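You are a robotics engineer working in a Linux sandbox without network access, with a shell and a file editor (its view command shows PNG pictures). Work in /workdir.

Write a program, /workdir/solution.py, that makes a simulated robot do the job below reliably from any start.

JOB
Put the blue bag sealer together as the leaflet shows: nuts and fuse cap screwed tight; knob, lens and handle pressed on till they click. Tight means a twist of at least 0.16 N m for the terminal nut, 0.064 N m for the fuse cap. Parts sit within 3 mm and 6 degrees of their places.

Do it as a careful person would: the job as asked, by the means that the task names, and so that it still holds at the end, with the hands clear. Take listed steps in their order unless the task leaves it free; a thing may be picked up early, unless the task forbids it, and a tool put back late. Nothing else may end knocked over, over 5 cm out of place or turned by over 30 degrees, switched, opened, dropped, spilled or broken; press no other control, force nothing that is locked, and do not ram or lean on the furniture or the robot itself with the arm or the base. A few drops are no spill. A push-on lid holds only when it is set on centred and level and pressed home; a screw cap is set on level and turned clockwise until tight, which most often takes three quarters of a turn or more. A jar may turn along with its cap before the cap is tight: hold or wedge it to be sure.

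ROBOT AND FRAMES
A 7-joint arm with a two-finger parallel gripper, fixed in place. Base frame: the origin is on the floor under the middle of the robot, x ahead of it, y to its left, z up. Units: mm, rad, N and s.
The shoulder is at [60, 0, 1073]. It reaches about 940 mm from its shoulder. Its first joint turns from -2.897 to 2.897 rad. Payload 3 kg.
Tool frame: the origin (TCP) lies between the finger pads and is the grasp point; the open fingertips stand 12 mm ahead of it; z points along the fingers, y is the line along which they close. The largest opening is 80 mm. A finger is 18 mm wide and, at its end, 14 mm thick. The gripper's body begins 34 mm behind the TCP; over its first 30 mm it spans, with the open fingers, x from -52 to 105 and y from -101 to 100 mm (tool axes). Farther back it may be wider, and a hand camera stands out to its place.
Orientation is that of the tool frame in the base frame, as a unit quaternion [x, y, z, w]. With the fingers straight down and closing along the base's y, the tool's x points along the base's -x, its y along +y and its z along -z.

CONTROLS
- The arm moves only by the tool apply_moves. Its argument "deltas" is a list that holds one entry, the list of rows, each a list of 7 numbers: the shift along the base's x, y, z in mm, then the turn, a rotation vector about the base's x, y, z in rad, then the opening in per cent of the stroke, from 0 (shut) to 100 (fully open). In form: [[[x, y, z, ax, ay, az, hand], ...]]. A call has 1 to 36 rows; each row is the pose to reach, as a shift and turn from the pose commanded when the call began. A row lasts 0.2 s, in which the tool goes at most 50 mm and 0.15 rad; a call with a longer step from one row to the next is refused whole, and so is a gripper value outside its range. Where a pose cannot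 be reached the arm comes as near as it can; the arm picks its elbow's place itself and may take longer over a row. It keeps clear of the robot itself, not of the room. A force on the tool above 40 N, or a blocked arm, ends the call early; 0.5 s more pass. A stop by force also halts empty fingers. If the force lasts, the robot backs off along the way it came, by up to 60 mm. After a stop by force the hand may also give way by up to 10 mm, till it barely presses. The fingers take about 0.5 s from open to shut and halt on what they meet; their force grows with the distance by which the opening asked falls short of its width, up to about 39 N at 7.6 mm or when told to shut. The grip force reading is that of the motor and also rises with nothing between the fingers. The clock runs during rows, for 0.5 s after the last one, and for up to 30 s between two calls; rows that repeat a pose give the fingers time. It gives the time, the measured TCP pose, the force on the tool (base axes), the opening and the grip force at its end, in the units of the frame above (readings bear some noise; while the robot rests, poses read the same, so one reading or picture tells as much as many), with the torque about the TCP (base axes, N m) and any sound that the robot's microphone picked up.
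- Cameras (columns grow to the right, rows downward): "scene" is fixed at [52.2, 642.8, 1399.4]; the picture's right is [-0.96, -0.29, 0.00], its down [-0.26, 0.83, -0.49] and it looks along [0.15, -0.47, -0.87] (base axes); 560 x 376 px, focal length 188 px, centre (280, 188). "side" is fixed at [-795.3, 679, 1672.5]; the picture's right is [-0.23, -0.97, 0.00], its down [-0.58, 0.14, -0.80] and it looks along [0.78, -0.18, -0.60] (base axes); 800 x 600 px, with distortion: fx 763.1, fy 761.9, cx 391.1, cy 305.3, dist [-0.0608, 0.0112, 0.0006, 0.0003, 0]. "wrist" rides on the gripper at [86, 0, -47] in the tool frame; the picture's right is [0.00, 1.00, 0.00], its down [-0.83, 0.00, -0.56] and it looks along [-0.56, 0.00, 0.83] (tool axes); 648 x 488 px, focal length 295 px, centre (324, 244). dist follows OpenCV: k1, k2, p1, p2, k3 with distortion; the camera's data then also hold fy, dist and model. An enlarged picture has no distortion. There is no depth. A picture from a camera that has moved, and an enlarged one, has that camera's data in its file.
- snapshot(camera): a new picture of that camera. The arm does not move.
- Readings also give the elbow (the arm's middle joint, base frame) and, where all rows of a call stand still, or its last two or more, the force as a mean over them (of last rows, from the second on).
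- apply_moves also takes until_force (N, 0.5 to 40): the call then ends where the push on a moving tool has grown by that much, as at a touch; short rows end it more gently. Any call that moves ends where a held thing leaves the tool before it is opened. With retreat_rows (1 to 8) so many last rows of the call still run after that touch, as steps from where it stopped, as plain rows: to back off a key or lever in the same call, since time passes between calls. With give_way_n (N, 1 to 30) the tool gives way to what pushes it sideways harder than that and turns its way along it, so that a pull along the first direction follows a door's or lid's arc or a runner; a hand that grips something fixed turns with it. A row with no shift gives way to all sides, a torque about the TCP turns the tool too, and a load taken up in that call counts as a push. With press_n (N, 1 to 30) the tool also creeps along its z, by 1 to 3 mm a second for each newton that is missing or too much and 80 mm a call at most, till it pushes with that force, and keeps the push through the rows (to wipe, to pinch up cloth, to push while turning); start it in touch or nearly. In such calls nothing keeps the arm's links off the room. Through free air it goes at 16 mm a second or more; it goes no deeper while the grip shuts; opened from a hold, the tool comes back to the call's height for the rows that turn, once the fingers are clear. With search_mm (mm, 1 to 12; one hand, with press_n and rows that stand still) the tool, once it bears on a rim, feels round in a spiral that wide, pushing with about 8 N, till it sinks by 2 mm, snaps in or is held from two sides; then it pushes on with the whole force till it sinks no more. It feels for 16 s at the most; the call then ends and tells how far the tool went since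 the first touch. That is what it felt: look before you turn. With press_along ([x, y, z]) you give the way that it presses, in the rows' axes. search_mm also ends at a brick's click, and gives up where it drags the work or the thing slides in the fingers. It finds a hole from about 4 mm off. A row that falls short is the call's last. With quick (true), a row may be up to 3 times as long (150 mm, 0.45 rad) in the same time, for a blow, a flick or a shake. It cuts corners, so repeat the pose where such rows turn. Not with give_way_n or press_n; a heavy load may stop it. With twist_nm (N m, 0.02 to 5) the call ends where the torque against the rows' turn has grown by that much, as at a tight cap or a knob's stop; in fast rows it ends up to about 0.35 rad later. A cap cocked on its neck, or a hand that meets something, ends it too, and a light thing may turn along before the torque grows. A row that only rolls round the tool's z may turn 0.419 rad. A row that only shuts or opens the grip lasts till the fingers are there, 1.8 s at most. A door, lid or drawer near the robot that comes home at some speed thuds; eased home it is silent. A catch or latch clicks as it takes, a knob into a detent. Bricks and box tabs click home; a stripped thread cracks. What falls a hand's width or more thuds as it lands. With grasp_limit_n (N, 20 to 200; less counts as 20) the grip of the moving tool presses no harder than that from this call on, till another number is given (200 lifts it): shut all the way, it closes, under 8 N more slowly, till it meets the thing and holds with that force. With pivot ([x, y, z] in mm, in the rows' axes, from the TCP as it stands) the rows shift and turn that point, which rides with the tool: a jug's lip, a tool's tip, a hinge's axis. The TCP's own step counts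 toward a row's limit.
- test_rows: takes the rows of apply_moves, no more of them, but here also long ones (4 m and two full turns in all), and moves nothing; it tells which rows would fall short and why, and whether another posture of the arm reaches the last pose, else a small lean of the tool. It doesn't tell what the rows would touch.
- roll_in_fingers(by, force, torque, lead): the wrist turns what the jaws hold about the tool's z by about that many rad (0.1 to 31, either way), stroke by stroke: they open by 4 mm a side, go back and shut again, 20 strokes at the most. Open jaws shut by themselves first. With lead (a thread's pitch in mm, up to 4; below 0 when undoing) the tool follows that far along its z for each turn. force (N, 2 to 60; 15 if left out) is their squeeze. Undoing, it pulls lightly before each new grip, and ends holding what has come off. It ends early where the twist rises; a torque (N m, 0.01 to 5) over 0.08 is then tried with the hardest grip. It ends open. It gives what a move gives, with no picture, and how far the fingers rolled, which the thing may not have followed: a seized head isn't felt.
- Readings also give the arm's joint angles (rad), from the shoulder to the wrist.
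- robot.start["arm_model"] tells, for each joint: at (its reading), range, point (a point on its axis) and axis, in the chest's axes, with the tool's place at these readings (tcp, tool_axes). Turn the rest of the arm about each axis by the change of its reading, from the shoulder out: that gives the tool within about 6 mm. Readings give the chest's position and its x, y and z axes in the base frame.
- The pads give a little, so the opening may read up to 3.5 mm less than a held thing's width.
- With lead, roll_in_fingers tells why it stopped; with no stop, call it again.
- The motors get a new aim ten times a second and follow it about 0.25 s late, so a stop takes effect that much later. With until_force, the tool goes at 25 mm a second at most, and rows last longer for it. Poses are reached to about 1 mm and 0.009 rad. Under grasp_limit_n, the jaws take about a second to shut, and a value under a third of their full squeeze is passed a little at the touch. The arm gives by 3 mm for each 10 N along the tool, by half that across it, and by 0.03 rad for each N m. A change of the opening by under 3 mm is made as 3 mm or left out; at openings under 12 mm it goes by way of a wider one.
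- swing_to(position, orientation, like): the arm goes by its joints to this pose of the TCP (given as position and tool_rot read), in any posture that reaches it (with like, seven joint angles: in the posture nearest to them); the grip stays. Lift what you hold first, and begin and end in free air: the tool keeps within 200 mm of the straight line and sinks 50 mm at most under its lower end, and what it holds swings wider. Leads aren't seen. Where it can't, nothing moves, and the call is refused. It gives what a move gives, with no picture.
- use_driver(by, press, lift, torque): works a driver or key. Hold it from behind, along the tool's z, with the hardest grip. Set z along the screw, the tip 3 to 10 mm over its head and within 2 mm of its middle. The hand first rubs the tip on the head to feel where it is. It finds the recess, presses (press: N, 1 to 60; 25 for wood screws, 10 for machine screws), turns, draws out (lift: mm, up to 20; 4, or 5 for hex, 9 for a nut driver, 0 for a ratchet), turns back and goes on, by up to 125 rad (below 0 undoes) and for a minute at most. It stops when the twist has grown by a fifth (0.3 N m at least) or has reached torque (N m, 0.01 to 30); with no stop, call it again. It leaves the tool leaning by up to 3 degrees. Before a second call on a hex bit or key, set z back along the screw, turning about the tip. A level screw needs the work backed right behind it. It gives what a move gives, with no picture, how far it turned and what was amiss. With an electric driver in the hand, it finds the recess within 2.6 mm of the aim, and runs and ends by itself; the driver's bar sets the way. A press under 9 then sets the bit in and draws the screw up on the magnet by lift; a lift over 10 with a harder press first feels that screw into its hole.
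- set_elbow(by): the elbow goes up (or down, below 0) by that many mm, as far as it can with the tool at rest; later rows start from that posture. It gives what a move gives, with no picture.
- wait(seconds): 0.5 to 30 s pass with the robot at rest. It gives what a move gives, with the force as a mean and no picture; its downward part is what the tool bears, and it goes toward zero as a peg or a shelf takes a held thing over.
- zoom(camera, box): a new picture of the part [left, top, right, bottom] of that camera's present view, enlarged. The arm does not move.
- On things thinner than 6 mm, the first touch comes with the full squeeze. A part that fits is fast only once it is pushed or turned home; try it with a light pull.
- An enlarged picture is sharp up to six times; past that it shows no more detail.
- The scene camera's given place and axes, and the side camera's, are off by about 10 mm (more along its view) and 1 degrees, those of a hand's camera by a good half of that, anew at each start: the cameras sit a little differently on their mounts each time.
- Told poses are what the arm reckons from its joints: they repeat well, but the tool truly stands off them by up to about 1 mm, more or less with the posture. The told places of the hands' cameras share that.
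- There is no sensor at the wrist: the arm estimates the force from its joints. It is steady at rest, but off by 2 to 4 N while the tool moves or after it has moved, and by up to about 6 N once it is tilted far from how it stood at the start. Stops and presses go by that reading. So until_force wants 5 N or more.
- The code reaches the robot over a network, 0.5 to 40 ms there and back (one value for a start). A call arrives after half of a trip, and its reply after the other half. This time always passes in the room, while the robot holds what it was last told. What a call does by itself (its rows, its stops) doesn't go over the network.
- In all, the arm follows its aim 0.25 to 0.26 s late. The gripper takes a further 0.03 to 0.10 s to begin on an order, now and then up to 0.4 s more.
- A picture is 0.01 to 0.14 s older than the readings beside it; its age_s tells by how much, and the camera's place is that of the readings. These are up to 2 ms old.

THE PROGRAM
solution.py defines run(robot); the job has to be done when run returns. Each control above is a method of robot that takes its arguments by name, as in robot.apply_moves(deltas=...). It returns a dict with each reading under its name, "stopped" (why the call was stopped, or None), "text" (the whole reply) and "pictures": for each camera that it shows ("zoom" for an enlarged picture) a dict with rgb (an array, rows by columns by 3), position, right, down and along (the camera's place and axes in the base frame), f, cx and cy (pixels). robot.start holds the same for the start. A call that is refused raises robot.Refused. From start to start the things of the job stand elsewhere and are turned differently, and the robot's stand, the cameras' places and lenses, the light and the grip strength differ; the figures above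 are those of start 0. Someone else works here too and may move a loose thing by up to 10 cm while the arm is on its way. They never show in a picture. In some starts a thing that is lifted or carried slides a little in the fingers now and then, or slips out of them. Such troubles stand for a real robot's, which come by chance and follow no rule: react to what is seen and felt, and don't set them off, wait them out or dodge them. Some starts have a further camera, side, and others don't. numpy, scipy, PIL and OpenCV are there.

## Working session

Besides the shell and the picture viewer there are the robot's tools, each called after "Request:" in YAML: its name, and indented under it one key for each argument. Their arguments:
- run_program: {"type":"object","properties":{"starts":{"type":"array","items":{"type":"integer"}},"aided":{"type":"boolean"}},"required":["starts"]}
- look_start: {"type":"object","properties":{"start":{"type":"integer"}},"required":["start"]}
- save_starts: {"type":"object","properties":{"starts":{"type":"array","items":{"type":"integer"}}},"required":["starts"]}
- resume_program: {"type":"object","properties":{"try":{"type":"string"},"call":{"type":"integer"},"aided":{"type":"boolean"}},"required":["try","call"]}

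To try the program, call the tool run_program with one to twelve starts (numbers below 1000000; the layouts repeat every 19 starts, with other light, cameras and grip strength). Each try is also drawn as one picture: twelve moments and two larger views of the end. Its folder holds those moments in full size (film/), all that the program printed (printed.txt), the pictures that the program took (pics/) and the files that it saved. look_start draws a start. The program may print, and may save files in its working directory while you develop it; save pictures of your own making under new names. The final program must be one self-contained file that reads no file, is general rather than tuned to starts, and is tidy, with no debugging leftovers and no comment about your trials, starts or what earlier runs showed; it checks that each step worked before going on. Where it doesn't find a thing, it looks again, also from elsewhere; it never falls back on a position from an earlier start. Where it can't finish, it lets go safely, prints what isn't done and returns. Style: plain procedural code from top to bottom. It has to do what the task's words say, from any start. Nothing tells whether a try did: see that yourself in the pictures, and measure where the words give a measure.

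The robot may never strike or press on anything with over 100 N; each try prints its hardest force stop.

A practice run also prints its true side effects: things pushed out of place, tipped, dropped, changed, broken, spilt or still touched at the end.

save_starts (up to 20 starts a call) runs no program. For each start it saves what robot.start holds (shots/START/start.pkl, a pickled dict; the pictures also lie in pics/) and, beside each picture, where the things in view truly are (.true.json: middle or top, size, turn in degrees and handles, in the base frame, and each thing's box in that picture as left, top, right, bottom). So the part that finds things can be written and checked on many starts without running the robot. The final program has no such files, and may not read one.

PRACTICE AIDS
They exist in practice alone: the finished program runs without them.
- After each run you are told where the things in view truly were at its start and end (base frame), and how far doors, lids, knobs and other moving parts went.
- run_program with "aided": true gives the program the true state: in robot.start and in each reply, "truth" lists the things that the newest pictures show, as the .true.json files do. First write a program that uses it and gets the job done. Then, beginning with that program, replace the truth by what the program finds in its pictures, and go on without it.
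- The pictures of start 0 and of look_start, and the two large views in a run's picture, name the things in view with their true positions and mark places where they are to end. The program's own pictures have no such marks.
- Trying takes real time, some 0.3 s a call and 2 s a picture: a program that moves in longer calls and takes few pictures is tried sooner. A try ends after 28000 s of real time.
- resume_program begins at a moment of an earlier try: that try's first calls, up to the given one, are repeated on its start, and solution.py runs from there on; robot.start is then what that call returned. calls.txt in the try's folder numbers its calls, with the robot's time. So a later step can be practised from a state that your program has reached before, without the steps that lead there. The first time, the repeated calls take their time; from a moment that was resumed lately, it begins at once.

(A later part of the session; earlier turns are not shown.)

```bash
cd /workdir; cut -c1-260 runs/041_start129/dev.txt; ./py rep.py 041 5 | cut -c1-150
```

```text
  spotted [('tray', (337, -3, 0, 0.23)), ('rack', (-345, -64, 0, 0.04)), ('stand', (413, -57, 4, 0.18)), ('bar', (-342, -148, 12, 0.04)), ('element', (-343, -106, 12, 0.04)), ('nut', (258, -35, 4, -0.0)), ('nut', (399, 3, 4, 0.0)), ('cover', (-345, -62, 12, 0.
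== state 0 after call 20 t 34.8 real 178
## insulating bar
   choice [30. -0. 16.] direct cost 5 lean/roll -0.00 0.00 pitch -0.00 head -3.10 swing 0.0 gap 3.0 low 16.5 0.3s
   look#22 True 0.98 0.98 0.98 [0.1 0.1 0. ] [0 0 0] at [-341.6 -147.8   12. ] [ 0  0 39]
   choice [30. -0. 16.] direct cost 5 lean/roll -0.00 0.00 pitch -0.00 head -3.10 swing 0.0 gap 3.0 low 16.5 0.4s
   look#24 True 0.88 0.88 0.73 [-0.1  0.1  0. ] [0 0 0] at [-341.7 -147.6   12. ] [ 0  0 39]
  grip True w 21.1 force 30.0 at [-312.2 -146.5   26.8 heading -3.11 wrist -0.03
   held#29 True 0.88 0.88 [ 0.7 -0.2 -0.6] [0 4 7] w 21.1
   transport True [ 64.   11.2 104.9] 6.3s
   held#32 True 0.93 0.93 [-0.  -0.  -0.1] [ 0 -3  0] w 21.1
   case#32 True 0.76 0.75 [0.5 0.6 0.6] [0 0 0]
   held#34 True 0.93 0.93 [ 0.  0. -0.] [0 0 0] w 21.1
   case#34 True 0.74 0.74 [ 0.  -0.2  0. ] [0 0 0]
   held#36 True 0.93 0.93 [-0. -0. -0.] [ 0 -1  0] w 21.1
   case#36 True 0.74 0.74 [-0.   0.1 -0.1] [0 0 1]
   held#38 True 0.93 0.93 [0.  0.  0.1] [0 1 0] w 21.1
   case#38 True 0.76 0.76 [0.  0.1 0.1] [ 0  0 -1]
   held#40 True 0.93 0.93 [-0.  0.  0.] [0 0 0] w 21.1
   case#40 True 0.76 0.76 [ 0.2 -0.  -0. ] [0 0 0]
   held#42 True 0.92 0.92 [-0.1  0.   0.1] [0 2 0] w 21.1
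  set_on True [ 0.2  0.  -0.7]
   case#47 True 0.79 0.79 [-0.2 -0.6 -0.4] [0 0 0]
   seat#47 1.0 0.79 0.79 0.96 0.96 [-0.1  0.9 -0.1] [-2 -1  0]
  INSPECT bar True 0.79 0.79 0.96 0.96 [-0.1  0.9 -0.1] [-2 -1  0]
   TRUE insulating bar [35.6 12.7 63.6] yaw 0 tilt 0 [60. 68.]
== state 1 after call 47 t 96.5 real 226
## heating element
   choice [30.   0.   8.3] direct cost 2 lean/roll -0.00 -0.00 pitch -0.00 head -3.10 swing 0.0 gap 5.4 low 8.5 0.1s
   look#49 True 0.84 0.84 0.84 [-0.2  0.3  0. ] [0 0 0] at [-344.  -105.7   11.7] [ 0  0 38]
   choice [30.   0.   8.3] direct cost 2 lean/roll -0.00 -0.00 pitch -0.00 head -3.10 swing 0.0 gap 5.4 low 8.6 0.3s
   look#51 True 0.76 0.76 0.76 [ 0.3 -0.1 -0.2] [0 0 0] at [-343.7 -105.7   11.5] [ 0  0 39]
  grip True w 4.8 force 29.9 at [-313.4 -104.6   19.8 heading -3.10 wrist 0.03
   held#56 True 0.80 0.80 [ 1.  -0.1  0.2] [ 0 -3  1] w 4.8
   transport True [68.1 11.5 97.3] 20.3s
   held#59 False 0.13 0.23 [ 0. -0.  0.] [0 0 0] w 0.0
   case#59 False 0.11 0.11 [ 0.  0. -0.] [0 0 0]
   case#64 False 0.11 0.11 [ 0.  0. -0.] [0 0 0]
   seat#64 None 0.11 0.11 None
  !! LOOK_FOR_CASE
   case#70 True 0.75 0.75 [ 0.4 -0.2  0.8] [0 0 1]
   seat#70 inf 0.75 0.75 0.22 0.41 None
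   case#72 True 0.73 0.73 [-0.1  0.1  0.2] [0 0 0]
   seat#72 inf 0.73 0.73 0.26 0.25 None
  INSPECT element False 0.11 0.11 0.68 0.29 0.40 0.21 0.30 0.23 0.17 0.20 0.19 0.23 0.75 0.75 0.22 0.41 0.73 0.73 0.26 0.25 None
   TRUE heating element [-44.5  -6.8  71.3] yaw 4 tilt 90 [60. 85.]
  !! LOOK_FOR heating element
   case#76 True 0.78 0.78 [-0.2 -0.  -0.4] [ 0  0 -1]
   hunt [74, 76, 78] [35. 12.  0.] 70 -> 0.00 [11.5 59.5 51.2] [-84 430 524] slant 0.43 9.4s
   hunt [74, 76, 78] [35. 12.  0.] 170 -> 0.00 [ -46.9 -120.8   40.3] [-10 -12 232] slant 0.01 11.0s
   hunt [74, 76, 78] [35. 12.  0.] 170 -> 0.00 [ -46.9 -120.8   40.3] [-10 -12 232] slant 0.01 10.7s
   case#84 True 0.78 0.78 [-0.4  0.2  0.3] [0 0 1]
  spotted [('tray', (283, -4, 0, 0.2)), ('rack', (-418, -103, 0, 0.09)), ('stand', (357, -60, 3, 0.17)), ('element', None), ('nut', (202, -34, 5, 0.0)), ('nut', (344, 1, 3, -0.0)), ('cover', (-418, -101, 11, 0.09)), ('rail', (-426, -17, 11, 0.09)), ('rail', (-
   hunt [92, 94, 90] [-480 -130    0] 170 -> 0.29 [-464.4   -4.5   14.8] [ -58  123 3080] slant 0.09 8.7s
   hunt [90, 94, 88] [-240 -130    0] 170 -> 0.28 [-343.2    0.    26.2] [-212   84  340] slant 0.23 8.2s
   hunt [86, 88, 84] [   0 -130    0] 170 -> 0.04 [-82.6  18.4  86.5] [-290  384  771] slant 0.47 10.7s
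   hunt [80, 82, 86] [ 240 -130    0] 170 -> 0.05 [115.3 -53.2  63.4] [  0   0 -58] slant 0.00 11.1s
   hunt [80, 86, 82] [ 480 -130    0] 170 -> 0.00 [398.9 -35.   -1.2] [   0    0 1776] slant 0.00 8.4s
   hunt [94, 92, 90] [-480   80    0] 170 -> 0.28 [-464.3   -4.2   14.1] [ -68  125 3075] slant 0.09 8.8s
   hunt [90, 88, 84] [-240   80    0] 170 -> 0.07 [-343.1    8.4   16.8] [-119   70 1311] slant 0.13 12.3s
   hunt [84, 88, 86] [ 0 80  0] 170 -> 0.02 [143.   62.1  49.9] [-293  367  594] slant 0.46 10.5s
   hunt [82, 80, 86] [240  80   0] 170 -> 0.00 [277.  116.6  10.4] [-154   62 3135] slant 0.10 11.2s
   hunt [80, 86, 82] [480  80   0] 170 -> 0.05 [358.6  36.6  26. ] [-120   90 1515] slant 0.14 9.3s
   hunt [96, 98, 100] [-464.4   -4.5   14.8] 29 -> 0.07 [-487.2  -22.5   19.9] [ -11    4 2485] slant 0.01 7.2s
   hunt [102, 104, 106] [-464.3   -4.2   14.1] 29 -> 0.04 [-439.    -9.9   26.4] [-247  138 2432] slant 0.22 6.9s
   hunt [108, 110, 112] [-343.2    0.    26.2] 29 -> 0.06 [-373.   -20.3   20.4] [ -3   8 716] slant 0.01 7.1s
   case#120 True 0.65 0.65 [ 0.6 -0.2 -0.7] [0 0 0]
  spotted [('tray', (283, -2, 0, 0.2)), ('rack', (-418, -102, 0, 0.09)), ('stand', (356, -61, 5, 0.15)), ('element', None), ('nut', (344, 0, 5, 0.0)), ('nut', (202, -34, 5, 0.0)), ('cover', (-418, -100, 12, 0.09)), ('rail', (-426, -16, 12, 0.09)), ('rail', (-4
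   hunt [116, 114, 118] [-480 -130    0] 170 -> 0.29 [-438.1 -111.9   22.3] [  0  -3 122] slant 0.00 9.5s
   hunt [114, 118, 116] [-240 -130    0] 170 -> 0.31 [-367.3 -210.8   10. ] [ 103  -88 1535] slant 0.12 9.4s
   hunt [120, 122, 124] [   0 -130    0] 170 -> 0.01 [31.  -3.1 75.7] [   19    -1 -3137] slant 0.01 12.1s
   hunt [126, 128, 122] [ 240 -130    0] 170 -> 0.00 [382.  -21.4  18.7] [  22 -109 2122] slant 0.09 20.7s
   hunt [128, 126, 122] [ 480 -130    0] 170 -> 0.01 [627.1 -59.5   5.8] [ 0  0 -3] slant 0.00 31.2s
   hunt [116, 114, 118] [-480   80    0] 170 -> 0.23 [-442.5  -73.    17.6] [ -21    1 3010] slant 0.01 36.6s
   hunt [118, 114, 116] [-240   80    0] 170 -> 0.10 [-390.9  -10.5   20.3] [-184  120  615] slant 0.22 44.7s
   hunt [124, 120, 118] [ 0 80  0] 170 -> 0.00 [31.6  3.3 67.6] [ 0  0 -2] slant 0.00 31.6s
   hunt [126, 124, 122] [240  80   0] 170 -> 0.17 [363.1  29.4  18.7] [-166   76 1496] slant 0.17 12.9s
   hunt [128, 126, 122] [480  80   0] 170 -> 0.00 [356.3  -4.3  28.4] [ -98  106 1406] slant 0.13 7.1s
   hunt [130, 132, 134] [-367.3 -210.8   10. ] 29 -> 0.07 [-346.7 -211.1   14.4] [  98  -22 1791] slant 0.09 4.4s
   hunt [136, 138, 140] [-438.1 -111.9   22.3] 29 -> 0.18 [-445.9 -115.8   21.1] [-371  -13  171] slant 0.37 4.5s
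===== 041_start120
 ## heating element
    #58 apply {} [54.3 9.4 97.7] F [0.2, -1.0, -0.8] w 0.0 | stopped in row 9: the held thing left the tool
    transport False [54.3 9.4 97.7] 8.9s
    INSPECT element False 0.77 0.77 0.45 0.64 0.76 0.76 0.43 0.59 None
    TRUE heating element [18. 5.5 68.7] yaw 1 tilt 0 [68. 69.]
    !! LOOK_FOR heating element
 ## strip cover
    held#243 True 0.76 0.76 [ 1.1 -0. -2. ] [ 0 -43 2] w 27.5
 ## back clamp rail
    held#273 True 0.76 0.87 [-0.8 0.1 -4.3] [ 0 -44 0] w 12.2
 ## pressure arm
    choice [20. 0. 31.] !! REGRASP cost 42 lean/roll -0.00 0.22 pitch -0.00 head -3.08 swing 0.0 gap 4.0 low 11.1 0.5s
    choice [20. 0. 31.] !! REGRASP cost 42 lean/roll -0.00 0.22 pitch -0.00 head -3.08 swing 0.0 gap 4.0 low 11.2 0.6s
    !! SET_DOWN at [ 18.6 -156.9 33.8] hand z [0.0, -0.0, -1.0] slant 0.00 low 0.3
===== 041_start121
 ## pressure arm
    choice [20. 0. 31.] !! REGRASP cost 40 lean/roll -0.00 0.12 pitch -0.00 head -2.99 swing 0.0 gap 1.9 low 14.9 0.6s
    choice [20. 0. 31.] !! REGRASP cost 40 lean/roll -0.00 0.12 pitch -0.00 head -2.99 swing 0.0 gap 1.9 low 14.9 0.4s
    !! SET_DOWN at [373. -97.8 45.4] hand z [0.0, 0.01, -1.0] slant 0.01 low 11.8
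    held#400 True 0.76 0.80 [ 2.1 0. -1.1] [ 2 -42 -3] w 35.7
===== 041_start122
 ## pressure arm
    choice [20. 0. 31.] !! REGRASP cost 42 lean/roll -0.00 0.22 pitch -0.00 head -3.07 swing 0.0 gap 7.3 low 10.2 0.2s
    choice [20. 0. 31.] !! REGRASP cost 42 lean/roll -0.00 0.22 pitch -0.00 head -3.07 swing 0.0 gap 7.2 low 10.2 0.2s
    !! SET_DOWN at [ 17.7 -154.9 33.9] hand z [0.0, 0.0, -1.0] slant 0.01 low -1.4
===== 041_start123
 ## terminal nut at the free end
    look#131 False 0.43 0.43 0.00 [-0. 0. -0.] [0 0 0] at [ 227.5 -119.5 3.9] [ 0 1 -2]
    grip False w 79.8 force 0.1 at [ 226.8 -119.8 64.1 heading 2.36 wrist 0.37
    !! LOOK_FOR terminal nut at the free end
 ## pressure arm
    choice [20. 0. 31.] !! REGRASP cost 41 lean/roll -0.00 0.12 pitch -0.00 head 2.91 swing 0.0 gap 1.5 low 14.4 0.2s
    choice [20. -0. 33.] !! REGRASP cost 41 lean/roll -0.00 0.12 pitch -0.00 head 2.91 swing 0.0 gap 3.4 low 16.4 0.3s
    !! SET_DOWN at [315. -94.4 44.5] hand z [0.0, 0.01, -1.0] slant 0.01 low 10.9
    look#424 False 0.33 0.29 0.34 [-0. 0. 0.] [0 0 0] at [285. -95.2 11.2] [ 2 1 -44]
    grip False w 79.8 force 0.1 at [305.4 -96. 86.4 heading 3.10 wrist 1.22
===== 041_start124
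===== 041_start125
 ## heating element
    held#63 True 0.66 0.70 [ 1. -0.1 0.3] [ 0 -43 -2] w 4.7
 ## strip cover
    held#195 True 0.76 0.76 [ 0.5 0.1 -3.7] [ 0 -74 -1] w 27.5
 ## pressure arm
    choice [20. 0. 31.] !! REGRASP cost 41 lean/roll -0.00 0.22 pitch -0.00 head 3.13 swing 0.0 gap 6.2 low 11.0 0.3s
    choice [20. 0. 31.] !! REGRASP cost 41 lean/roll -0.00 0.22 pitch -0.00 head 3.13 swing 0.0 gap 6.2 low 11.0 0.2s
    !! SET_DOWN at [ 21.5 -156.4 35. ] hand z [-0.0, 0.0, -1.0] slant 0.01 low -0.3
 ## handle
    held#442 True 0.46 0.46 [-2.8 -0.3 1.2] [0 0 0] w 45.4
===== 041_start126
 ## pressure arm
    choice [20. 0. 31.] !! REGRASP cost 43 lean/roll -0.00 0.22 pitch 0.00 head 0.07 swing 0.0 gap 4.3 low 10.6 0.6s
    choice [20. 0. 31.] !! REGRASP cost 43 lean/roll -0.00 0.22 pitch 0.00 head 0.07 swing 0.0 gap 4.3 low 10.6 0.4s
    !! SET_DOWN at [305.5 -74.1 44.3] hand z [0.01, -0.0, -1.0] slant 0.01 low 12.4
    held#429 True 0.69 0.71 [ 0.8 0.1 -1.9] [ 1 -46 -3] w 35.7
===== 041_start127
 ## pressure arm
    choice [20. 0. 31.] !! REGRASP cost 43 lean/roll -0.00 0.22 pitch 0.00 head -0.19 swing 0.0 gap 6.9 low 11.0 0.3s
    choice [20. 0. 31.] !! REGRASP cost 43 lean/roll -0.00 0.22 pitch 0.00 head -0.19 swing 0.0 gap 7.0 low 11.0 0.2s
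    !! SET_DOWN at [295.2 -98.3 45.7] hand z [0.0, -0.0, -1.0] slant 0.00 low 12.3
    look#414 False 0.30 0.30 0.22 [ 0. 0. -0.] [0 0 0] at [ 324.7 -104.7 11.5] [ 1 0 3030]
    grip False w 79.9 force 0.0 at [ 305. -102.5 87.3 heading -0.11 wrist -1.91
===== 041_start128
 ## pressure arm
    choice [20. 0. 31.] !! REGRASP cost 42 lean/roll -0.00 0.22 pitch -0.00 head -3.03 swing 0.0 gap 3.1 low 10.6 0.2s
    choice [30. 0. 31.] !! REGRASP cost 42 lean/roll -0.00 0.22 pitch -0.00 head -3.03 swing 0.0 gap 4.7 low 10.6 0.2s
    !! SET_DOWN at [ 31.7 -156.5 38.7] hand z [0.05, -0.0, -1.0] slant 0.03 low -0.6
 ## handle
    held#481 True 0.41 0.41 [0.7 0. 0.4] [ 0 -42 1] w 45.2
    held#483 True 0.41 0.50 [-0.9 -0. -0.4] [ 1 47 6] w 45.2
    held#489 True 0.53 0.45 [-2.3 0. 0.1] [0 2 0] w 45.2
===== 041_start129
 ## heating element
    held#59 False 0.13 0.23 [ 0. -0. 0.] [0 0 0] w 0.0
    !! LOOK_FOR_CASE
    INSPECT element False 0.11 0.11 0.68 0.29 0.40 0.21 0.30 0.23 0.17 0.20 0.19 0.23 0.75 0.75 0.22 0.41 0.73 0.73 0.26 0.25 No
    TRUE heating element [-44.5 -6.8 71.3] yaw 4 tilt 90 [60. 85.]
    !! LOOK_FOR heating element
===== 041_start130
 ## terminal nut by the hinge
    INSPECT nut False 0.76 0.76 0.45 0.91 0.78 0.78 0.48 0.94 [-0.9 0.6 5.6] [ 1 61 0]
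    TRUE terminal nut [330. -79.8 9.2] yaw 111 tilt 0 [ 4. 17.]
    TRUE terminal nut [-74.3 11.7 81.1] yaw 201 tilt 0 [75. 88.]
===== 041_start133
 ## insulating bar
    held#32 True 0.91 0.91 [ 0.4 0.1 -3.8] [ 0 -56 -3] w 20.9
 ## terminal nut by the hinge
    look#78 False 0.39 0.39 0.00 [ 0. 0. -0.] [0 0 0] at [314.9 -72.1 3. ] [-1 1 -1]
    grip False w 79.8 force 0.0 at [315.5 -72.1 63.8 heading 2.09 wrist 0.09
    !! LOOK_FOR terminal nut by the hinge
 ## strip cover
    held#214 True 0.43 0.74 [ 1.3 -0.1 -12.9] [ -2 -120 6] w 27.6
 ## front clamp rail
    held#272 True 0.73 0.72 [-0.4 0.1 -1.7] [ 0 -47 -5] w 12.0
 ## fuse cap
    grip False w 80.0 force 0.0 at [329.5 49.4 76.5 heading 1.30 wrist -0.74
 ## timer knob
    !! tray#381 False 0.55 0.31 0.61 0.34 0.50 0.50 [307.1 -42.9 -0.1] [ 2 0 31] [('hinge pin', [712.0, 735.0], [366.0, 12.0, 21
    !! tray#391 False 0.31 0.13 0.25 0.27 0.45 0.47 [308.9 -41.2 -0.1] [ 2 0 91] [('hinge pin', [715.0, 739.0], [367.0, 11.0, 25
    !! tray#401 False 0.27 0.14 0.23 0.18 0.53 0.54 [314.6 -40.4 -0.1] [ 2 0 75] [('hinge pin', [712.0, 737.0], [368.0, 12.0, 23
    !! tray#411 False 0.31 0.15 0.32 0.23 0.56 0.55 [312.7 -41.2 -0.1] [ 2 0 83] [('hinge pin', [712.0, 737.0], [368.0, 12.0, 22
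    !! tray#421 False 0.30 0.17 0.29 0.25 0.54 0.54 [314. -41.9 -0.1] [ 2 0 85] [('hinge pin', [712.0, 737.0], [368.0, 12.0, 22.
```

View /workdir/runs/041_start129/film.png

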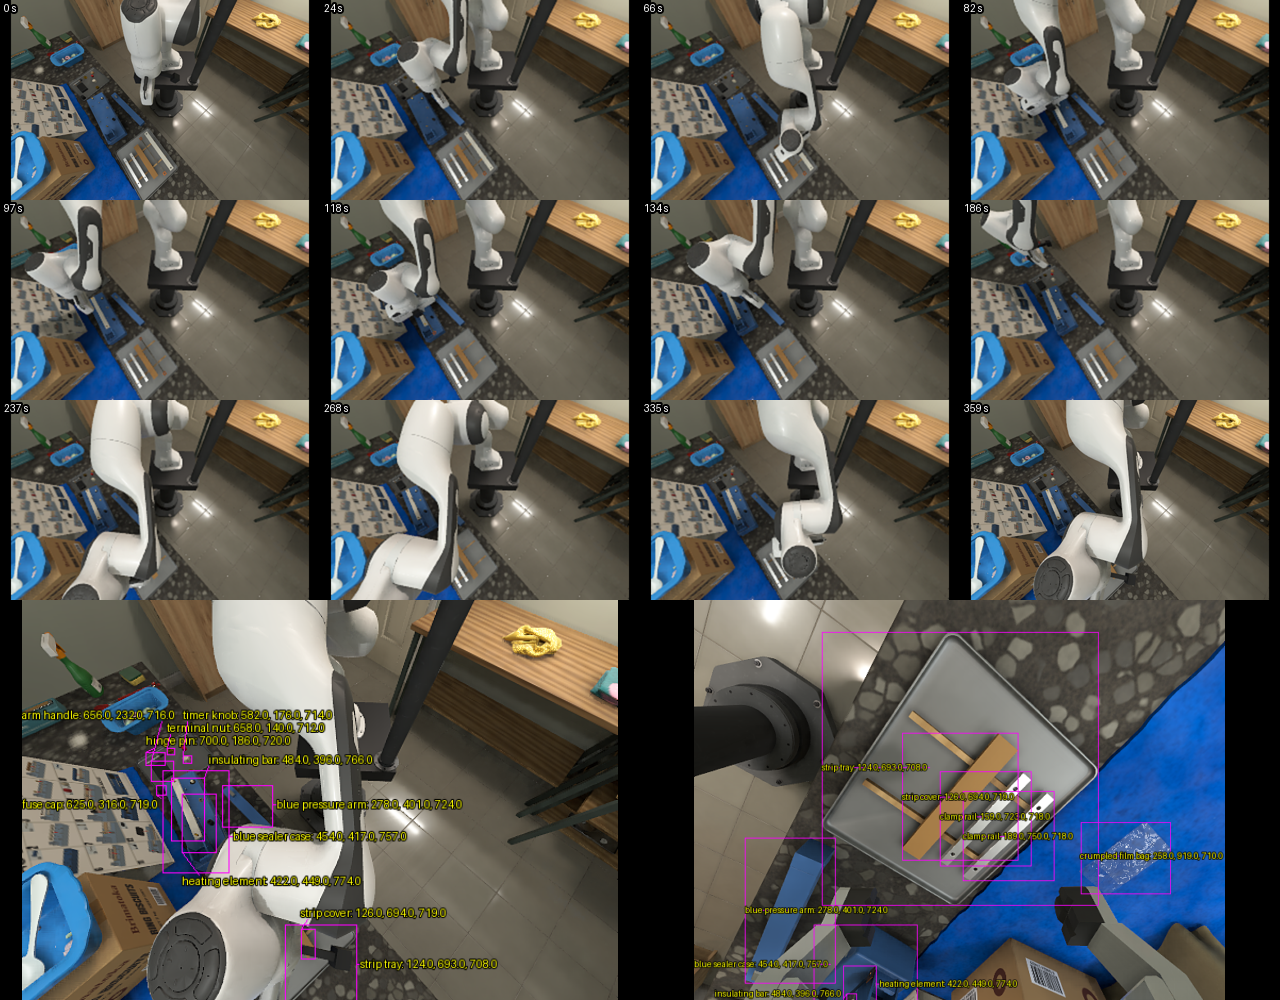

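```bash
cd /workdir && sed -n '/## terminal nut by the hinge/,/## terminal nut at/p' runs/041_start130/dev.txt | cut -c1-200 | grep -v "case#"; sed -n '/## fuse cap/,/## lamp/p' runs/041_start133/dev.txt | cut -c1-200 | grep -v "case#\|wait" | head -70;  sed -n '/## heating/,/## terminal nut by/p' runs/041_start120/dev.txt | cut -c1-200 | grep -v "case#"
```

```text
## terminal nut by the hinge
   choice [ 0.6 -0.  15.5] direct cost 6 lean/roll -0.08 0.00 pitch -0.08 head 3.14 swing 0.0 gap 1.8 low 2.6 0.5s
   look#76 True 0.85 0.85 0.85 [-0.1 -0.2 -0. ] [0 0 0] at [ 197.8 -108.7   -0.2] [-1  2 -1]
   choice [ 0.6 -0.  15.5] direct cost 7 lean/roll -0.08 0.00 pitch -0.08 head 3.14 swing 0.0 gap 1.6 low 2.6 0.6s
   look#78 True 0.82 0.82 0.77 [-0.1 -0.   0.2] [0 0 0] at [ 197.7 -108.7   -0. ] [-1  2 -1]
  grip True w 21.4 force 44.1 at [ 197.9 -108.8   15.  heading -3.14 wrist 1.04
   held#83 True 0.95 0.95 [-0.3 -0.1 -0.3] [0 1 0] w 21.4
   transport True [-75.2  12.4 113.4] 14.0s
   held#85 True 0.91 0.77 [-0.1  0.  -0. ] [0 2 0] w 21.4
   held#87 True 0.92 0.92 [0. 0. 0.] [0 1 0] w 21.4
  #88 apply {'until_force': 8.0} [-74.9  12.2  89.5] F [-0.6, -0.5, 1.7] w 21.3 | stopped in row 5: touch
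  #89 apply {'until_force': 8.0} [-75.   12.3  89.5] F [-0.8, -0.9, 2.5] w 21.3 | stopped in row 4: touch
   held#90 True 0.92 0.92 [-0.3 -0.   0.1] [ 0 -1  0] w 21.3
  set_on True [ 0.1 -0.1  5.2]
   seat#95 5.2 0.76 0.76 0.45 0.91 [0.2 1.1 4.9] [  3 -11   0]
   seat#97 6.3 0.78 0.78 0.48 0.94 [-0.9  0.6  5.6] [ 1 61  0]
  INSPECT nut False 0.76 0.76 0.45 0.91 0.78 0.78 0.48 0.94 [-0.9  0.6  5.6] [ 1 61  0]
   TRUE terminal nut [330.  -79.8   9.2] yaw 111 tilt 0 [ 4. 17.]
   TRUE terminal nut [-74.3  11.7  81.1] yaw 201 tilt 0 [75. 88.]
   choice [ 0.   0.  15.5] direct cost 0 lean/roll -0.00 0.00 pitch -0.03 head 2.10 swing 0.0 gap 3.0 low 76.2 0.3s
   look#99 True 0.88 0.88 0.88 [-0.1 -0.5 -0.1] [   15   -13 -3001] at [-76.   12.   74.4] [  -76    -6 -3000]
   choice [ 0.   0.  15.5] direct cost 1 lean/roll -0.00 0.00 pitch -0.01 head 1.97 swing 0.0 gap 2.8 low 76.3 0.3s
   look#101 True 0.91 0.91 0.93 [-0.6 -0.   0.4] [-1 34  0] at [-75.3  12.1  74.8] [  -25    -1 -3000]
  grip True w 22.0 force 43.8 at [-75.2  12.   90.3 heading 1.97 wrist -0.57
  #105 roll_ {'by': 15.707963267948966, 'force': 20, 'torque': 0.19, 'lead': 1.0} [-74.9  11.6  87.3] F [-2.8, 0.6, 0.3] w 35.4 | fingers rolled: 15.708 strokes: 7
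   seat#107 3.7 0.67 0.67 0.90 0.90 [-0.2  0.2  3.6] [0 5 0]
  #109 roll_ {'by': 15.707963267948966, 'force': 20, 'torque': 0.19, 'lead': 1.0} [-75.2  11.5  86.1] F [-1.9, -1.2, 0.2] w 35.5 | fingers rolled: 15.708 strokes: 7
   seat#111 1.3 0.69 0.68 0.92 0.91 [ 0.  -0.   1.3] [ 0 -1  0]
  #113 roll_ {'by': 15.707963267948966, 'force': 20, 'torque': 0.19, 'lead': 1.0} [-74.6  11.5  84.2] F [-1.4, 0.2, 1.6] w 34.5 | fingers rolled: 6.737 strokes: 5 stopped: the twist at the wrist rose 
   seat#115 0.3 0.69 0.69 0.90 0.90 [ 0.  -0.1  0.3] [ 1 -1  0]
  #127 roll_ {'by': 3.0, 'force': 20, 'torque': 0.19, 'lead': 1.0} [-74.9  12.   83.8] F [-1.3, -1.8, -0.5] w 35.6 | fingers rolled: 0.384 strokes: 2 stopped: the twist at the wrist rose to the torque
   seat#129 0.3 0.68 0.68 0.89 0.89 [ 0.  -0.1  0.3] [0 0 0]
   seat#145 0.3 0.74 0.74 0.90 0.89 [ 0.1  0.2 -0.2] [0 0 0]
  INSPECT nut True 0.74 0.74 0.90 0.89 [ 0.1  0.2 -0.2] [0 0 0]
   TRUE terminal nut [330.1 -80.5   9.5] yaw 111 tilt 0 [ 4. 17.]
   TRUE terminal nut [-74.6  12.1  75.5] yaw 173 tilt 0 [69. 82.]
== state 3 after call 145 t 404.5 real 485
## terminal nut at the free end
## fuse cap
   choice [ 0. -0. 24.] direct cost 4 lean/roll -0.00 0.00 pitch 0.00 head 2.36 swing 0.0 gap 3.0 low 15.9 0.3s
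   look#313 True 0.72 0.72 0.72 [-0.5  1.7  0. ] [0 0 0] at [328.9  48.6   4.1] [0 0 3]
   choice [ 0.  0. 22.] direct cost 3 lean/roll -0.00 0.00 pitch 0.00 head 1.31 swing 0.0 gap 1.9 low 13.9 0.3s
   look#315 True 0.59 0.59 0.55 [ 0.1 -0.1 -1.1] [0 0 0] at [328.9  48.5   3.1] [0 0 3]
  #317 apply {'until_force': 8.0} [329.1  49.2  32. ] F [-2.3, 0.5, 0.9] w 33.1 | stopped in row 6: touch
  #318 apply {'until_force': 8.0} [329.2  49.2  32. ] F [-3.1, 1.0, 1.9] w 32.9 | stopped in row 3: touch
  grip False w 80.0 force 0.0 at [329.5  49.4  76.5 heading 1.30 wrist -0.74
   choice [ 0. -0. 24.] direct cost 5 lean/roll -0.00 0.00 pitch 0.00 head 2.36 swing 0.0 gap 2.1 low 14.8 0.3s
   look#323 True 0.72 0.72 0.72 [ 0.9 -0.6 -0. ] [0 0 0] at [329.8  48.    3.1] [0 0 3]
   choice [ 0. -0. 24.] direct cost 5 lean/roll -0.00 0.00 pitch 0.00 head 2.36 swing 0.0 gap 2.1 low 14.8 0.3s
   look#325 True 0.70 0.70 0.69 [ 0.2 -0.2  0.9] [0 0 0] at [330.   47.8   3.9] [0 0 3]
  grip True w 21.6 force 33.0 at [330.5  47.8  27.9 heading 2.36 wrist 0.32
   held#330 True 0.67 0.68 [ 0.7 -0.1  0.8] [-2 -4  0] w 21.6
   transport True [-59.6 -37.  125.2] 4.4s
   held#333 True 0.47 0.47 [-0.9 -0.  -1.3] [ 2 -1  0] w 21.4
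   held#335 True 0.44 0.44 [ 0.1  0.  -0.1] [1 0 0] w 21.4
  #336 apply {'until_force': 8.0} [-60.  -36.2  96.3] F [-0.6, 0.8, -1.5] w 21.4 | stopped in row 12: touch
  #337 apply {'until_force': 8.0} [-60.1 -36.3  96.4] F [-0.7, 1.3, -2.0] w 21.4 | stopped in row 3: touch
   held#338 True 0.47 0.47 [ 0.2  0.  -0.1] [ 1 -1  0] w 21.4
  set_on True [0.  0.1 3.1]
  #339 roll_ {'by': 15.707963267948966, 'force': 20, 'torque': 0.085, 'lead': 1.5} [-60.3 -37.8  94.1] F [-1.3, 0.1, -1.3] w 34.3 | fingers rolled: 12.479 strokes: 7 stopped: the twist at the wrist ro
   seat#341 0.6 0.66 0.66 0.61 0.60 [-0.2  0.6  0. ] [ 0 -1  0]
  #353 roll_ {'by': 3.0, 'force': 20, 'torque': 0.085, 'lead': 1.5} [-60.3 -36.3  89.9] F [-0.4, 0.6, -0.9] w 34.3 | fingers rolled: 0.017 strokes: 2 stopped: the twist at the wrist rose to the torque
   seat#355 1.1 0.67 0.67 0.57 0.56 [-0.2  1.  -0.3] [0 2 0]
   seat#371 1.1 0.56 0.56 0.55 0.55 [ 0.   0.9 -0.6] [4 4 0]
  INSPECT cap True 0.56 0.56 0.55 0.55 [ 0.   0.9 -0.6] [4 4 0]
   TRUE fuse cap [-60.2 -36.3  82. ] yaw -53 tilt 0 [68. 95.]
== state 9 after call 371 t 1003.0 real 859
## timer knob
   choice [ 0.  0. 15.] direct cost 1 lean/roll -0.00 0.00 pitch 0.00 head 2.88 swing 0.0 gap 4.8 low 8.2 0.2s
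   look#373 True 0.70 0.70 0.70 [ 0.8  0.8 -0. ] [0 0 0] at [ 281.3 -158.7    4.9] [ 0  0 -5]
   choice [ 0.  0. 15.] direct cost 1 lean/roll -0.00 0.00 pitch 0.00 head 2.88 swing 0.0 gap 4.4 low 8.2 0.2s
   look#375 True 0.71 0.71 0.74 [0.3 0.2 0.4] [0 0 0] at [ 281.6 -158.6    5.3] [ 0  0 -5]
  grip True w 24.2 force 33.1 at [ 281.5 -159.    20.6 heading 2.87 wrist 0.88
   held#381 True 0.50 0.50 [ 0.4  0.2 -0.6] [7 4 0] w 24.2
   !! tray#381 False 0.55 0.31 0.61 0.34 0.50 0.50 [307.1 -42.9  -0.1] [ 2  0 31] [('hinge pin', [712.0, 735.0], [366.0, 12.0, 21.0]), ('timer knob', [718.0, 736.0], [281.0, -159.0, 25.0]), ('knob tra
   held#391 True 0.45 0.47 [ 0.3  0.1 -0.5] [3 3 0] w 24.2
   !! tray#391 False 0.31 0.13 0.25 0.27 0.45 0.47 [308.9 -41.2  -0.1] [ 2  0 91] [('hinge pin', [715.0, 739.0], [367.0, 11.0, 25.0]), ('timer knob', [727.0, 746.0], [281.0, -159.0, 34.0]), ('knob tra
   held#401 True 0.53 0.54 [ 0.1 -0.1 -0.1] [6 6 0] w 24.2
   !! tray#401 False 0.27 0.14 0.23 0.18 0.53 0.54 [314.6 -40.4  -0.1] [ 2  0 75] [('hinge pin', [712.0, 737.0], [368.0, 12.0, 23.0]), ('timer knob', [727.0, 746.0], [281.0, -159.0, 34.0]), ('knob tra
   held#411 True 0.56 0.55 [-0.1  0.  -0. ] [2 5 0] w 24.2
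   !! tray#411 False 0.31 0.15 0.32 0.23 0.56 0.55 [312.7 -41.2  -0.1] [ 2  0 83] [('hinge pin', [712.0, 737.0], [368.0, 12.0, 22.0]), ('timer knob', [727.0, 745.0], [281.0, -159.0, 34.0]), ('knob tra
   held#421 True 0.54 0.54 [-0.3 -0.   0.1] [-1 -2  0] w 24.2
   !! tray#421 False 0.30 0.17 0.29 0.25 0.54 0.54 [314.  -41.9  -0.1] [ 2  0 85] [('hinge pin', [712.0, 737.0], [368.0, 12.0, 22.0]), ('timer knob', [728.0, 746.0], [281.0, -159.0, 35.0]), ('knob tra
   held#431 True 0.53 0.53 [-0.2 -0.1  0.1] [-3 -7  0] w 24.2
   !! tray#431 False 0.45 0.25 0.45 0.31 0.53 0.53 [307.5 -44.1  -0.1] [ 2  0 37] [('hinge pin', [712.0, 736.0], [368.0, 12.0, 22.0]), ('timer knob', [728.0, 745.0], [281.0, -159.0, 34.0]), ('knob tra
   held#441 True 0.46 0.58 [ 0.9 -0.  -0.2] [  4 -59   1] w 24.2
   !! tray#441 True 0.47 0.46 0.21 0.19 0.46 0.58 [309.4 -45.9  -0.1] [ 2  0 38] [('hinge pin', [710.0, 730.0], [373.0, 11.0, 18.0]), ('timer knob', [727.0, 746.0], [281.0, -159.0, 34.0]), ('knob tray
   held#443 True 0.57 0.57 [ 0.  0. -0.] [3 1 0] w 24.2
   transport True [ 34.7 -36.6  98.8] 4.5s
   held#445 True 0.53 0.53 [-0.2 -0.1  0. ] [1 7 0] w 24.2
   held#447 True 0.57 0.57 [-0.1  0.   0.1] [1 3 0] w 24.2
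   held#449 True 0.49 0.49 [-0.1  0.1  0.1] [0 2 0] w 24.2
   held#451 True 0.57 0.57 [ 0.  -0.1 -0. ] [1 1 0] w 24.2
  #452 apply {'until_force': 8.0} [ 34.3 -36.2  79.8] F [0.5, -0.2, -1.8] w 24.2 | stopped in row 7: touch
   held#454 True 0.53 0.53 [-0.   0.  -0.1] [ 0 -1  0] w 24.2
  set_on True [-0.5 -0.1  1.3]
  #455 apply {'until_force': 18} [ 34.6 -36.4  78.5] F [-0.1, -0.1, -1.7] w 24.2 | heard: snap stopped in row 14: touch
== state 10 after call 459 t 2156.8 real 1498
## lamp lens
## heating element
   choice [30.   0.   8.3] direct cost 2 lean/roll -0.00 -0.00 pitch -0.00 head -3.09 swing 0.0 gap 4.4 low 7.7 0.5s
   look#49 True 0.79 0.79 0.79 [ 0.1  0.3 -0. ] [0 0 0] at [-376.9  -82.4   11.1] [ 0  1 53]
   choice [30.   0.   8.3] direct cost 2 lean/roll -0.00 -0.00 pitch -0.00 head -3.09 swing 0.0 gap 4.4 low 7.7 0.1s
   look#51 True 0.79 0.79 0.78 [0.1 0.2 0.4] [0 0 1] at [-376.8  -82.2   11.5] [ 0  0 54]
  grip True w 4.8 force 38.8 at [-346.9  -80.1   20.1 heading -3.09 wrist 0.14
   held#56 True 0.86 0.86 [0.7 0.  0.2] [ 0 -6  1] w 4.6
  #58 apply {} [54.3  9.4 97.7] F [0.2, -1.0, -0.8] w 0.0 | stopped in row 9: the held thing left the tool; the commanded pose is now the measured one
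   transport False [54.3  9.4 97.7] 8.9s
   seat#63 inf 0.77 0.77 0.45 0.64 None
   seat#65 inf 0.76 0.76 0.43 0.59 None
  INSPECT element False 0.77 0.77 0.45 0.64 0.76 0.76 0.43 0.59 None
   TRUE heating element [18.   5.5 68.7] yaw 1 tilt 0 [68. 69.]
  !! LOOK_FOR heating element
   hunt [67, 69, 71] [35. 12.  0.] 70 -> 0.88 [17.   5.8 67.8] [ 0  1 17] slant 0.00 11.9s
   hunt [73, 75, 77] [17.   5.8 67.8] 29 -> 0.86 [17.   5.9 68.1] [ 0  1 17] slant 0.00 11.2s
  found [17.   5.9 68.1] [ 0  1 17]
   TRUE heating element [18.2  6.3 68.8] yaw 1 tilt 0 [68. 69.]
   choice [-116.     0.     8.3] !! REGRASP cost 40 lean/roll -0.00 0.00 pitch -0.00 head -3.12 swing 0.0 gap 4.1 low 64.4 4.0s
   look#79 True 0.94 0.94 0.94 [-0.  -0.2 -0. ] [0 0 2] at [16.9  5.7 68.1] [ 0  1 19]
   choice [-116.     0.     8.3] !! REGRASP cost 40 lean/roll -0.00 0.00 pitch -0.00 head -3.12 swing 0.0 gap 4.2 low 64.4 3.6s
   look#81 True 0.93 0.93 0.90 [0.1 0.2 0.3] [0 0 0] at [17.1  6.  68.4] [ 0  1 19]
  grip True w 15.0 force 39.3 at [-98.7   4.4  77.9 heading -3.12 wrist 0.49
   held#86 True 0.82 0.82 [-1.  -0.4  0.5] [0 7 3] w 15.0
   transport True [-490.  -127.1   33.1] 12.2s
  !! SET_DOWN at [-491.3 -127.3   21.2] hand z [0.0, 0.0, -1.0] slant 0.01 low 11.7
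   choice [-30.    0.    8.3] direct cost 2 lean/roll -0.00 -0.00 pitch -0.00 head -3.09 swing 0.0 gap 5.3 low 8.9 0.1s
   look#94 True 0.83 0.84 0.84 [ 0.6  1.1 -0. ] [ 0  1 -3] at [-374.7 -121.7   12.4] [   -1     0 -3090]
   choice [-30.    0.    8.3] direct cost 2 lean/roll -0.00 -0.00 pitch -0.00 head -3.09 swing 0.0 gap 5.3 low 9.0 0.1s
   look#96 True 0.80 0.80 0.78 [ 0.1 -0.2 -0.5] [0 1 0] at [-374.9 -121.4   11.9] [    0     0 -3090]
  grip True w 4.8 force 39.0 at [-345.3 -119.8   20.5 heading -3.08 wrist 0.11
   held#101 True 0.86 0.86 [0.4 0.1 0.2] [0 4 0] w 4.6
   transport True [64.  11.  97.4] 5.9s
   held#104 True 0.90 0.89 [ 0.  -0.   0.1] [ 0 -4  1] w 4.6
   held#106 True 0.88 0.88 [-0.  -0.   0.1] [0 2 1] w 4.6
   held#108 True 0.89 0.88 [ 0.  -0.   0.1] [ 0 -5  0] w 4.6
   held#110 True 0.89 0.88 [-0.   0.  -0.1] [0 5 0] w 4.6
   held#112 True 0.89 0.89 [0. 0. 0.] [0 0 0] w 4.6
   held#114 True 0.76 0.76 [-0.  -0.1  0.5] [0 5 1] w 4.6
  set_on True [0.1 0.5 5.2]
   seat#119 2.0 0.77 0.77 0.81 0.81 [-0.5 -0.3  0.7] [ 5 -7 -7]
  INSPECT element True 0.77 0.77 0.81 0.81 [-0.5 -0.3  0.7] [ 5 -7 -7]
   TRUE heating element [35.2 12.5 68.6] yaw -1 tilt 0 [68. 69.]
== state 2 after call 119 t 238.6 real 390
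## terminal nut by the hinge
```

```bash
cd /workdir && grep -h "held#" runs/0{23,24,29,41}_*/dev.txt | ./py -c "
import sys,re
R=[]
for l in sys.stdin:
    m=re.match(r'\s+held#\d+ True \S+ \S+ \[([^\]]*)\] \[([^\]]*)\] w (\S+)',l)
    if m:
        s=[float(x) for x in m[1].split()]; t=[float(x) for x in m[2].split()]
        if abs(s[2])>2 or abs(t[1])>30: R.append((s[2],t[1],s[0],float(m[3])))
for r in sorted(R): print(r)
"; grep -h "left the tool" runs/0{23,24,29,41}_*/dev.txt | cut -c1-130
```

```text
(-12.9, -120.0, 1.3, 27.6)
(-9.1, -49.0, -0.1, 27.7)
(-6.8, 12.0, -0.6, 27.6)
(-4.4, -31.0, -2.1, 12.1)
(-4.3, -44.0, -0.8, 12.2)
(-4.1, -102.0, 0.8, 12.0)
(-3.8, -56.0, 0.4, 20.9)
(-3.7, -74.0, 0.5, 27.5)
(-3.6, -32.0, 2.8, 35.8)
(-3.2, 102.0, -4.1, 36.3)
(-3.1, 4.0, -0.3, 35.8)
(-2.7, 3.0, -1.1, 23.2)
(-2.6, 21.0, -1.5, 35.9)
(-2.4, -46.0, 0.2, 21.0)
(-2.3, -68.0, 0.9, 12.0)
(-2.2, -6.0, 2.1, 36.9)
(-2.2, 23.0, -0.7, 37.1)
(-2.0, -43.0, 1.1, 27.5)
(-1.9, -46.0, 0.8, 35.7)
(-1.8, -78.0, 0.6, 20.9)
(-1.7, -47.0, -0.4, 12.0)
(-1.5, -33.0, 0.2, 21.1)
(-1.4, -32.0, -0.1, 11.8)
(-1.1, -42.0, 2.1, 35.7)
(-1.0, -35.0, -0.7, 11.8)
(-1.0, 55.0, -1.9, 36.7)
(-0.8, 52.0, -2.0, 35.8)
(-0.8, 66.0, -0.3, 27.6)
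(-0.6, -210.0, 2.9, 15.6)
(-0.5, -179.0, 2.3, 16.0)
(-0.4, 47.0, -0.9, 45.2)
(-0.3, -90.0, 1.3, 15.8)
(-0.3, -64.0, 0.5, 24.2)
(-0.3, 33.0, -0.2, 16.0)
(-0.2, -59.0, 0.9, 24.2)
(-0.1, -241.0, 4.7, 15.8)
(-0.1, 33.0, -0.5, 35.7)
(-0.0, -43.0, 2.1, 36.2)
(0.2, -34.0, 0.3, 24.0)
(0.2, 33.0, -1.0, 35.7)
(0.2, 44.0, -1.5, 35.7)
(0.3, -43.0, 1.0, 4.7)
(0.4, -42.0, 0.7, 45.2)
(0.4, -31.0, 0.5, 5.5)
(0.6, -31.0, -0.5, 15.9)
(0.6, 239.0, -6.8, 5.3)
(0.7, -33.0, -0.5, 46.0)
(1.0, 66.0, -1.9, 35.7)
(1.4, 37.0, -1.4, 36.7)
(1.9, -56.0, 0.4, 16.0)
(2.1, 8.0, -2.2, 45.3)
(3.1, 152.0, -3.0, 35.8)
(3.4, 113.0, -4.1, 36.0)
(3.8, 128.0, -3.4, 35.7)
(4.9, 79.0, -2.6, 36.3)
(7.6, -2.0, -0.7, 27.6)
(7.7, -179.0, 6.0, 5.3)
(7.8, -7.0, -0.7, 27.6)
(7.8, 83.0, -4.7, 11.9)
  #134 apply {} [ 180.4 -187.8   38.1] F [1.3, 1.2, -1.3] w 0.0 | stopped in row 5: the held thing left the tool; the commanded po
  #226 apply {} [-315.3   19.    38.4] F [-1.8, 1.1, -2.4] w 0.0 | stopped in row 4: the held thing left the tool; the commanded p
  #230 apply {} [-276.7   21.4   68.4] F [-0.3, 0.1, -0.8] w 0.0 | stopped in row 7: the held thing left the tool; the commanded p
  #30 apply {} [-298.  -107.8   39.3] F [-0.7, 1.2, -2.2] w 0.0 | stopped in row 6: the held thing left the tool; the commanded po
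  #460 apply {} [  21.4 -156.4   56.1] F [0.2, 0.8, -0.7] w 0.0 | stopped in row 7: the held thing left the tool; the commanded po
  #31 apply {} [ 64.5  12.3 105.5] F [-0.6, -0.1, 0.0] w 0.0 | stopped in row 12: the held thing left the tool; the commanded pose
  #422 apply {} [  31.4 -154.6   59.3] F [-0.5, 0.3, 1.9] w 0.0 | stopped in row 8: the held thing left the tool; the commanded po
  #140 apply {} [ 294.5 -103.3   38.6] F [-0.7, 2.0, 0.2] w 0.0 | stopped in row 6: the held thing left the tool; the commanded po
  #387 apply {} [119.5 -76.5  85.3] F [-0.4, -0.8, -0.5] w 0.0 | heard: thud stopped in row 23: the held thing left the tool; the 
  #58 apply {} [54.3  9.4 97.7] F [0.2, -1.0, -0.8] w 0.0 | stopped in row 9: the held thing left the tool; the commanded pose is 
```

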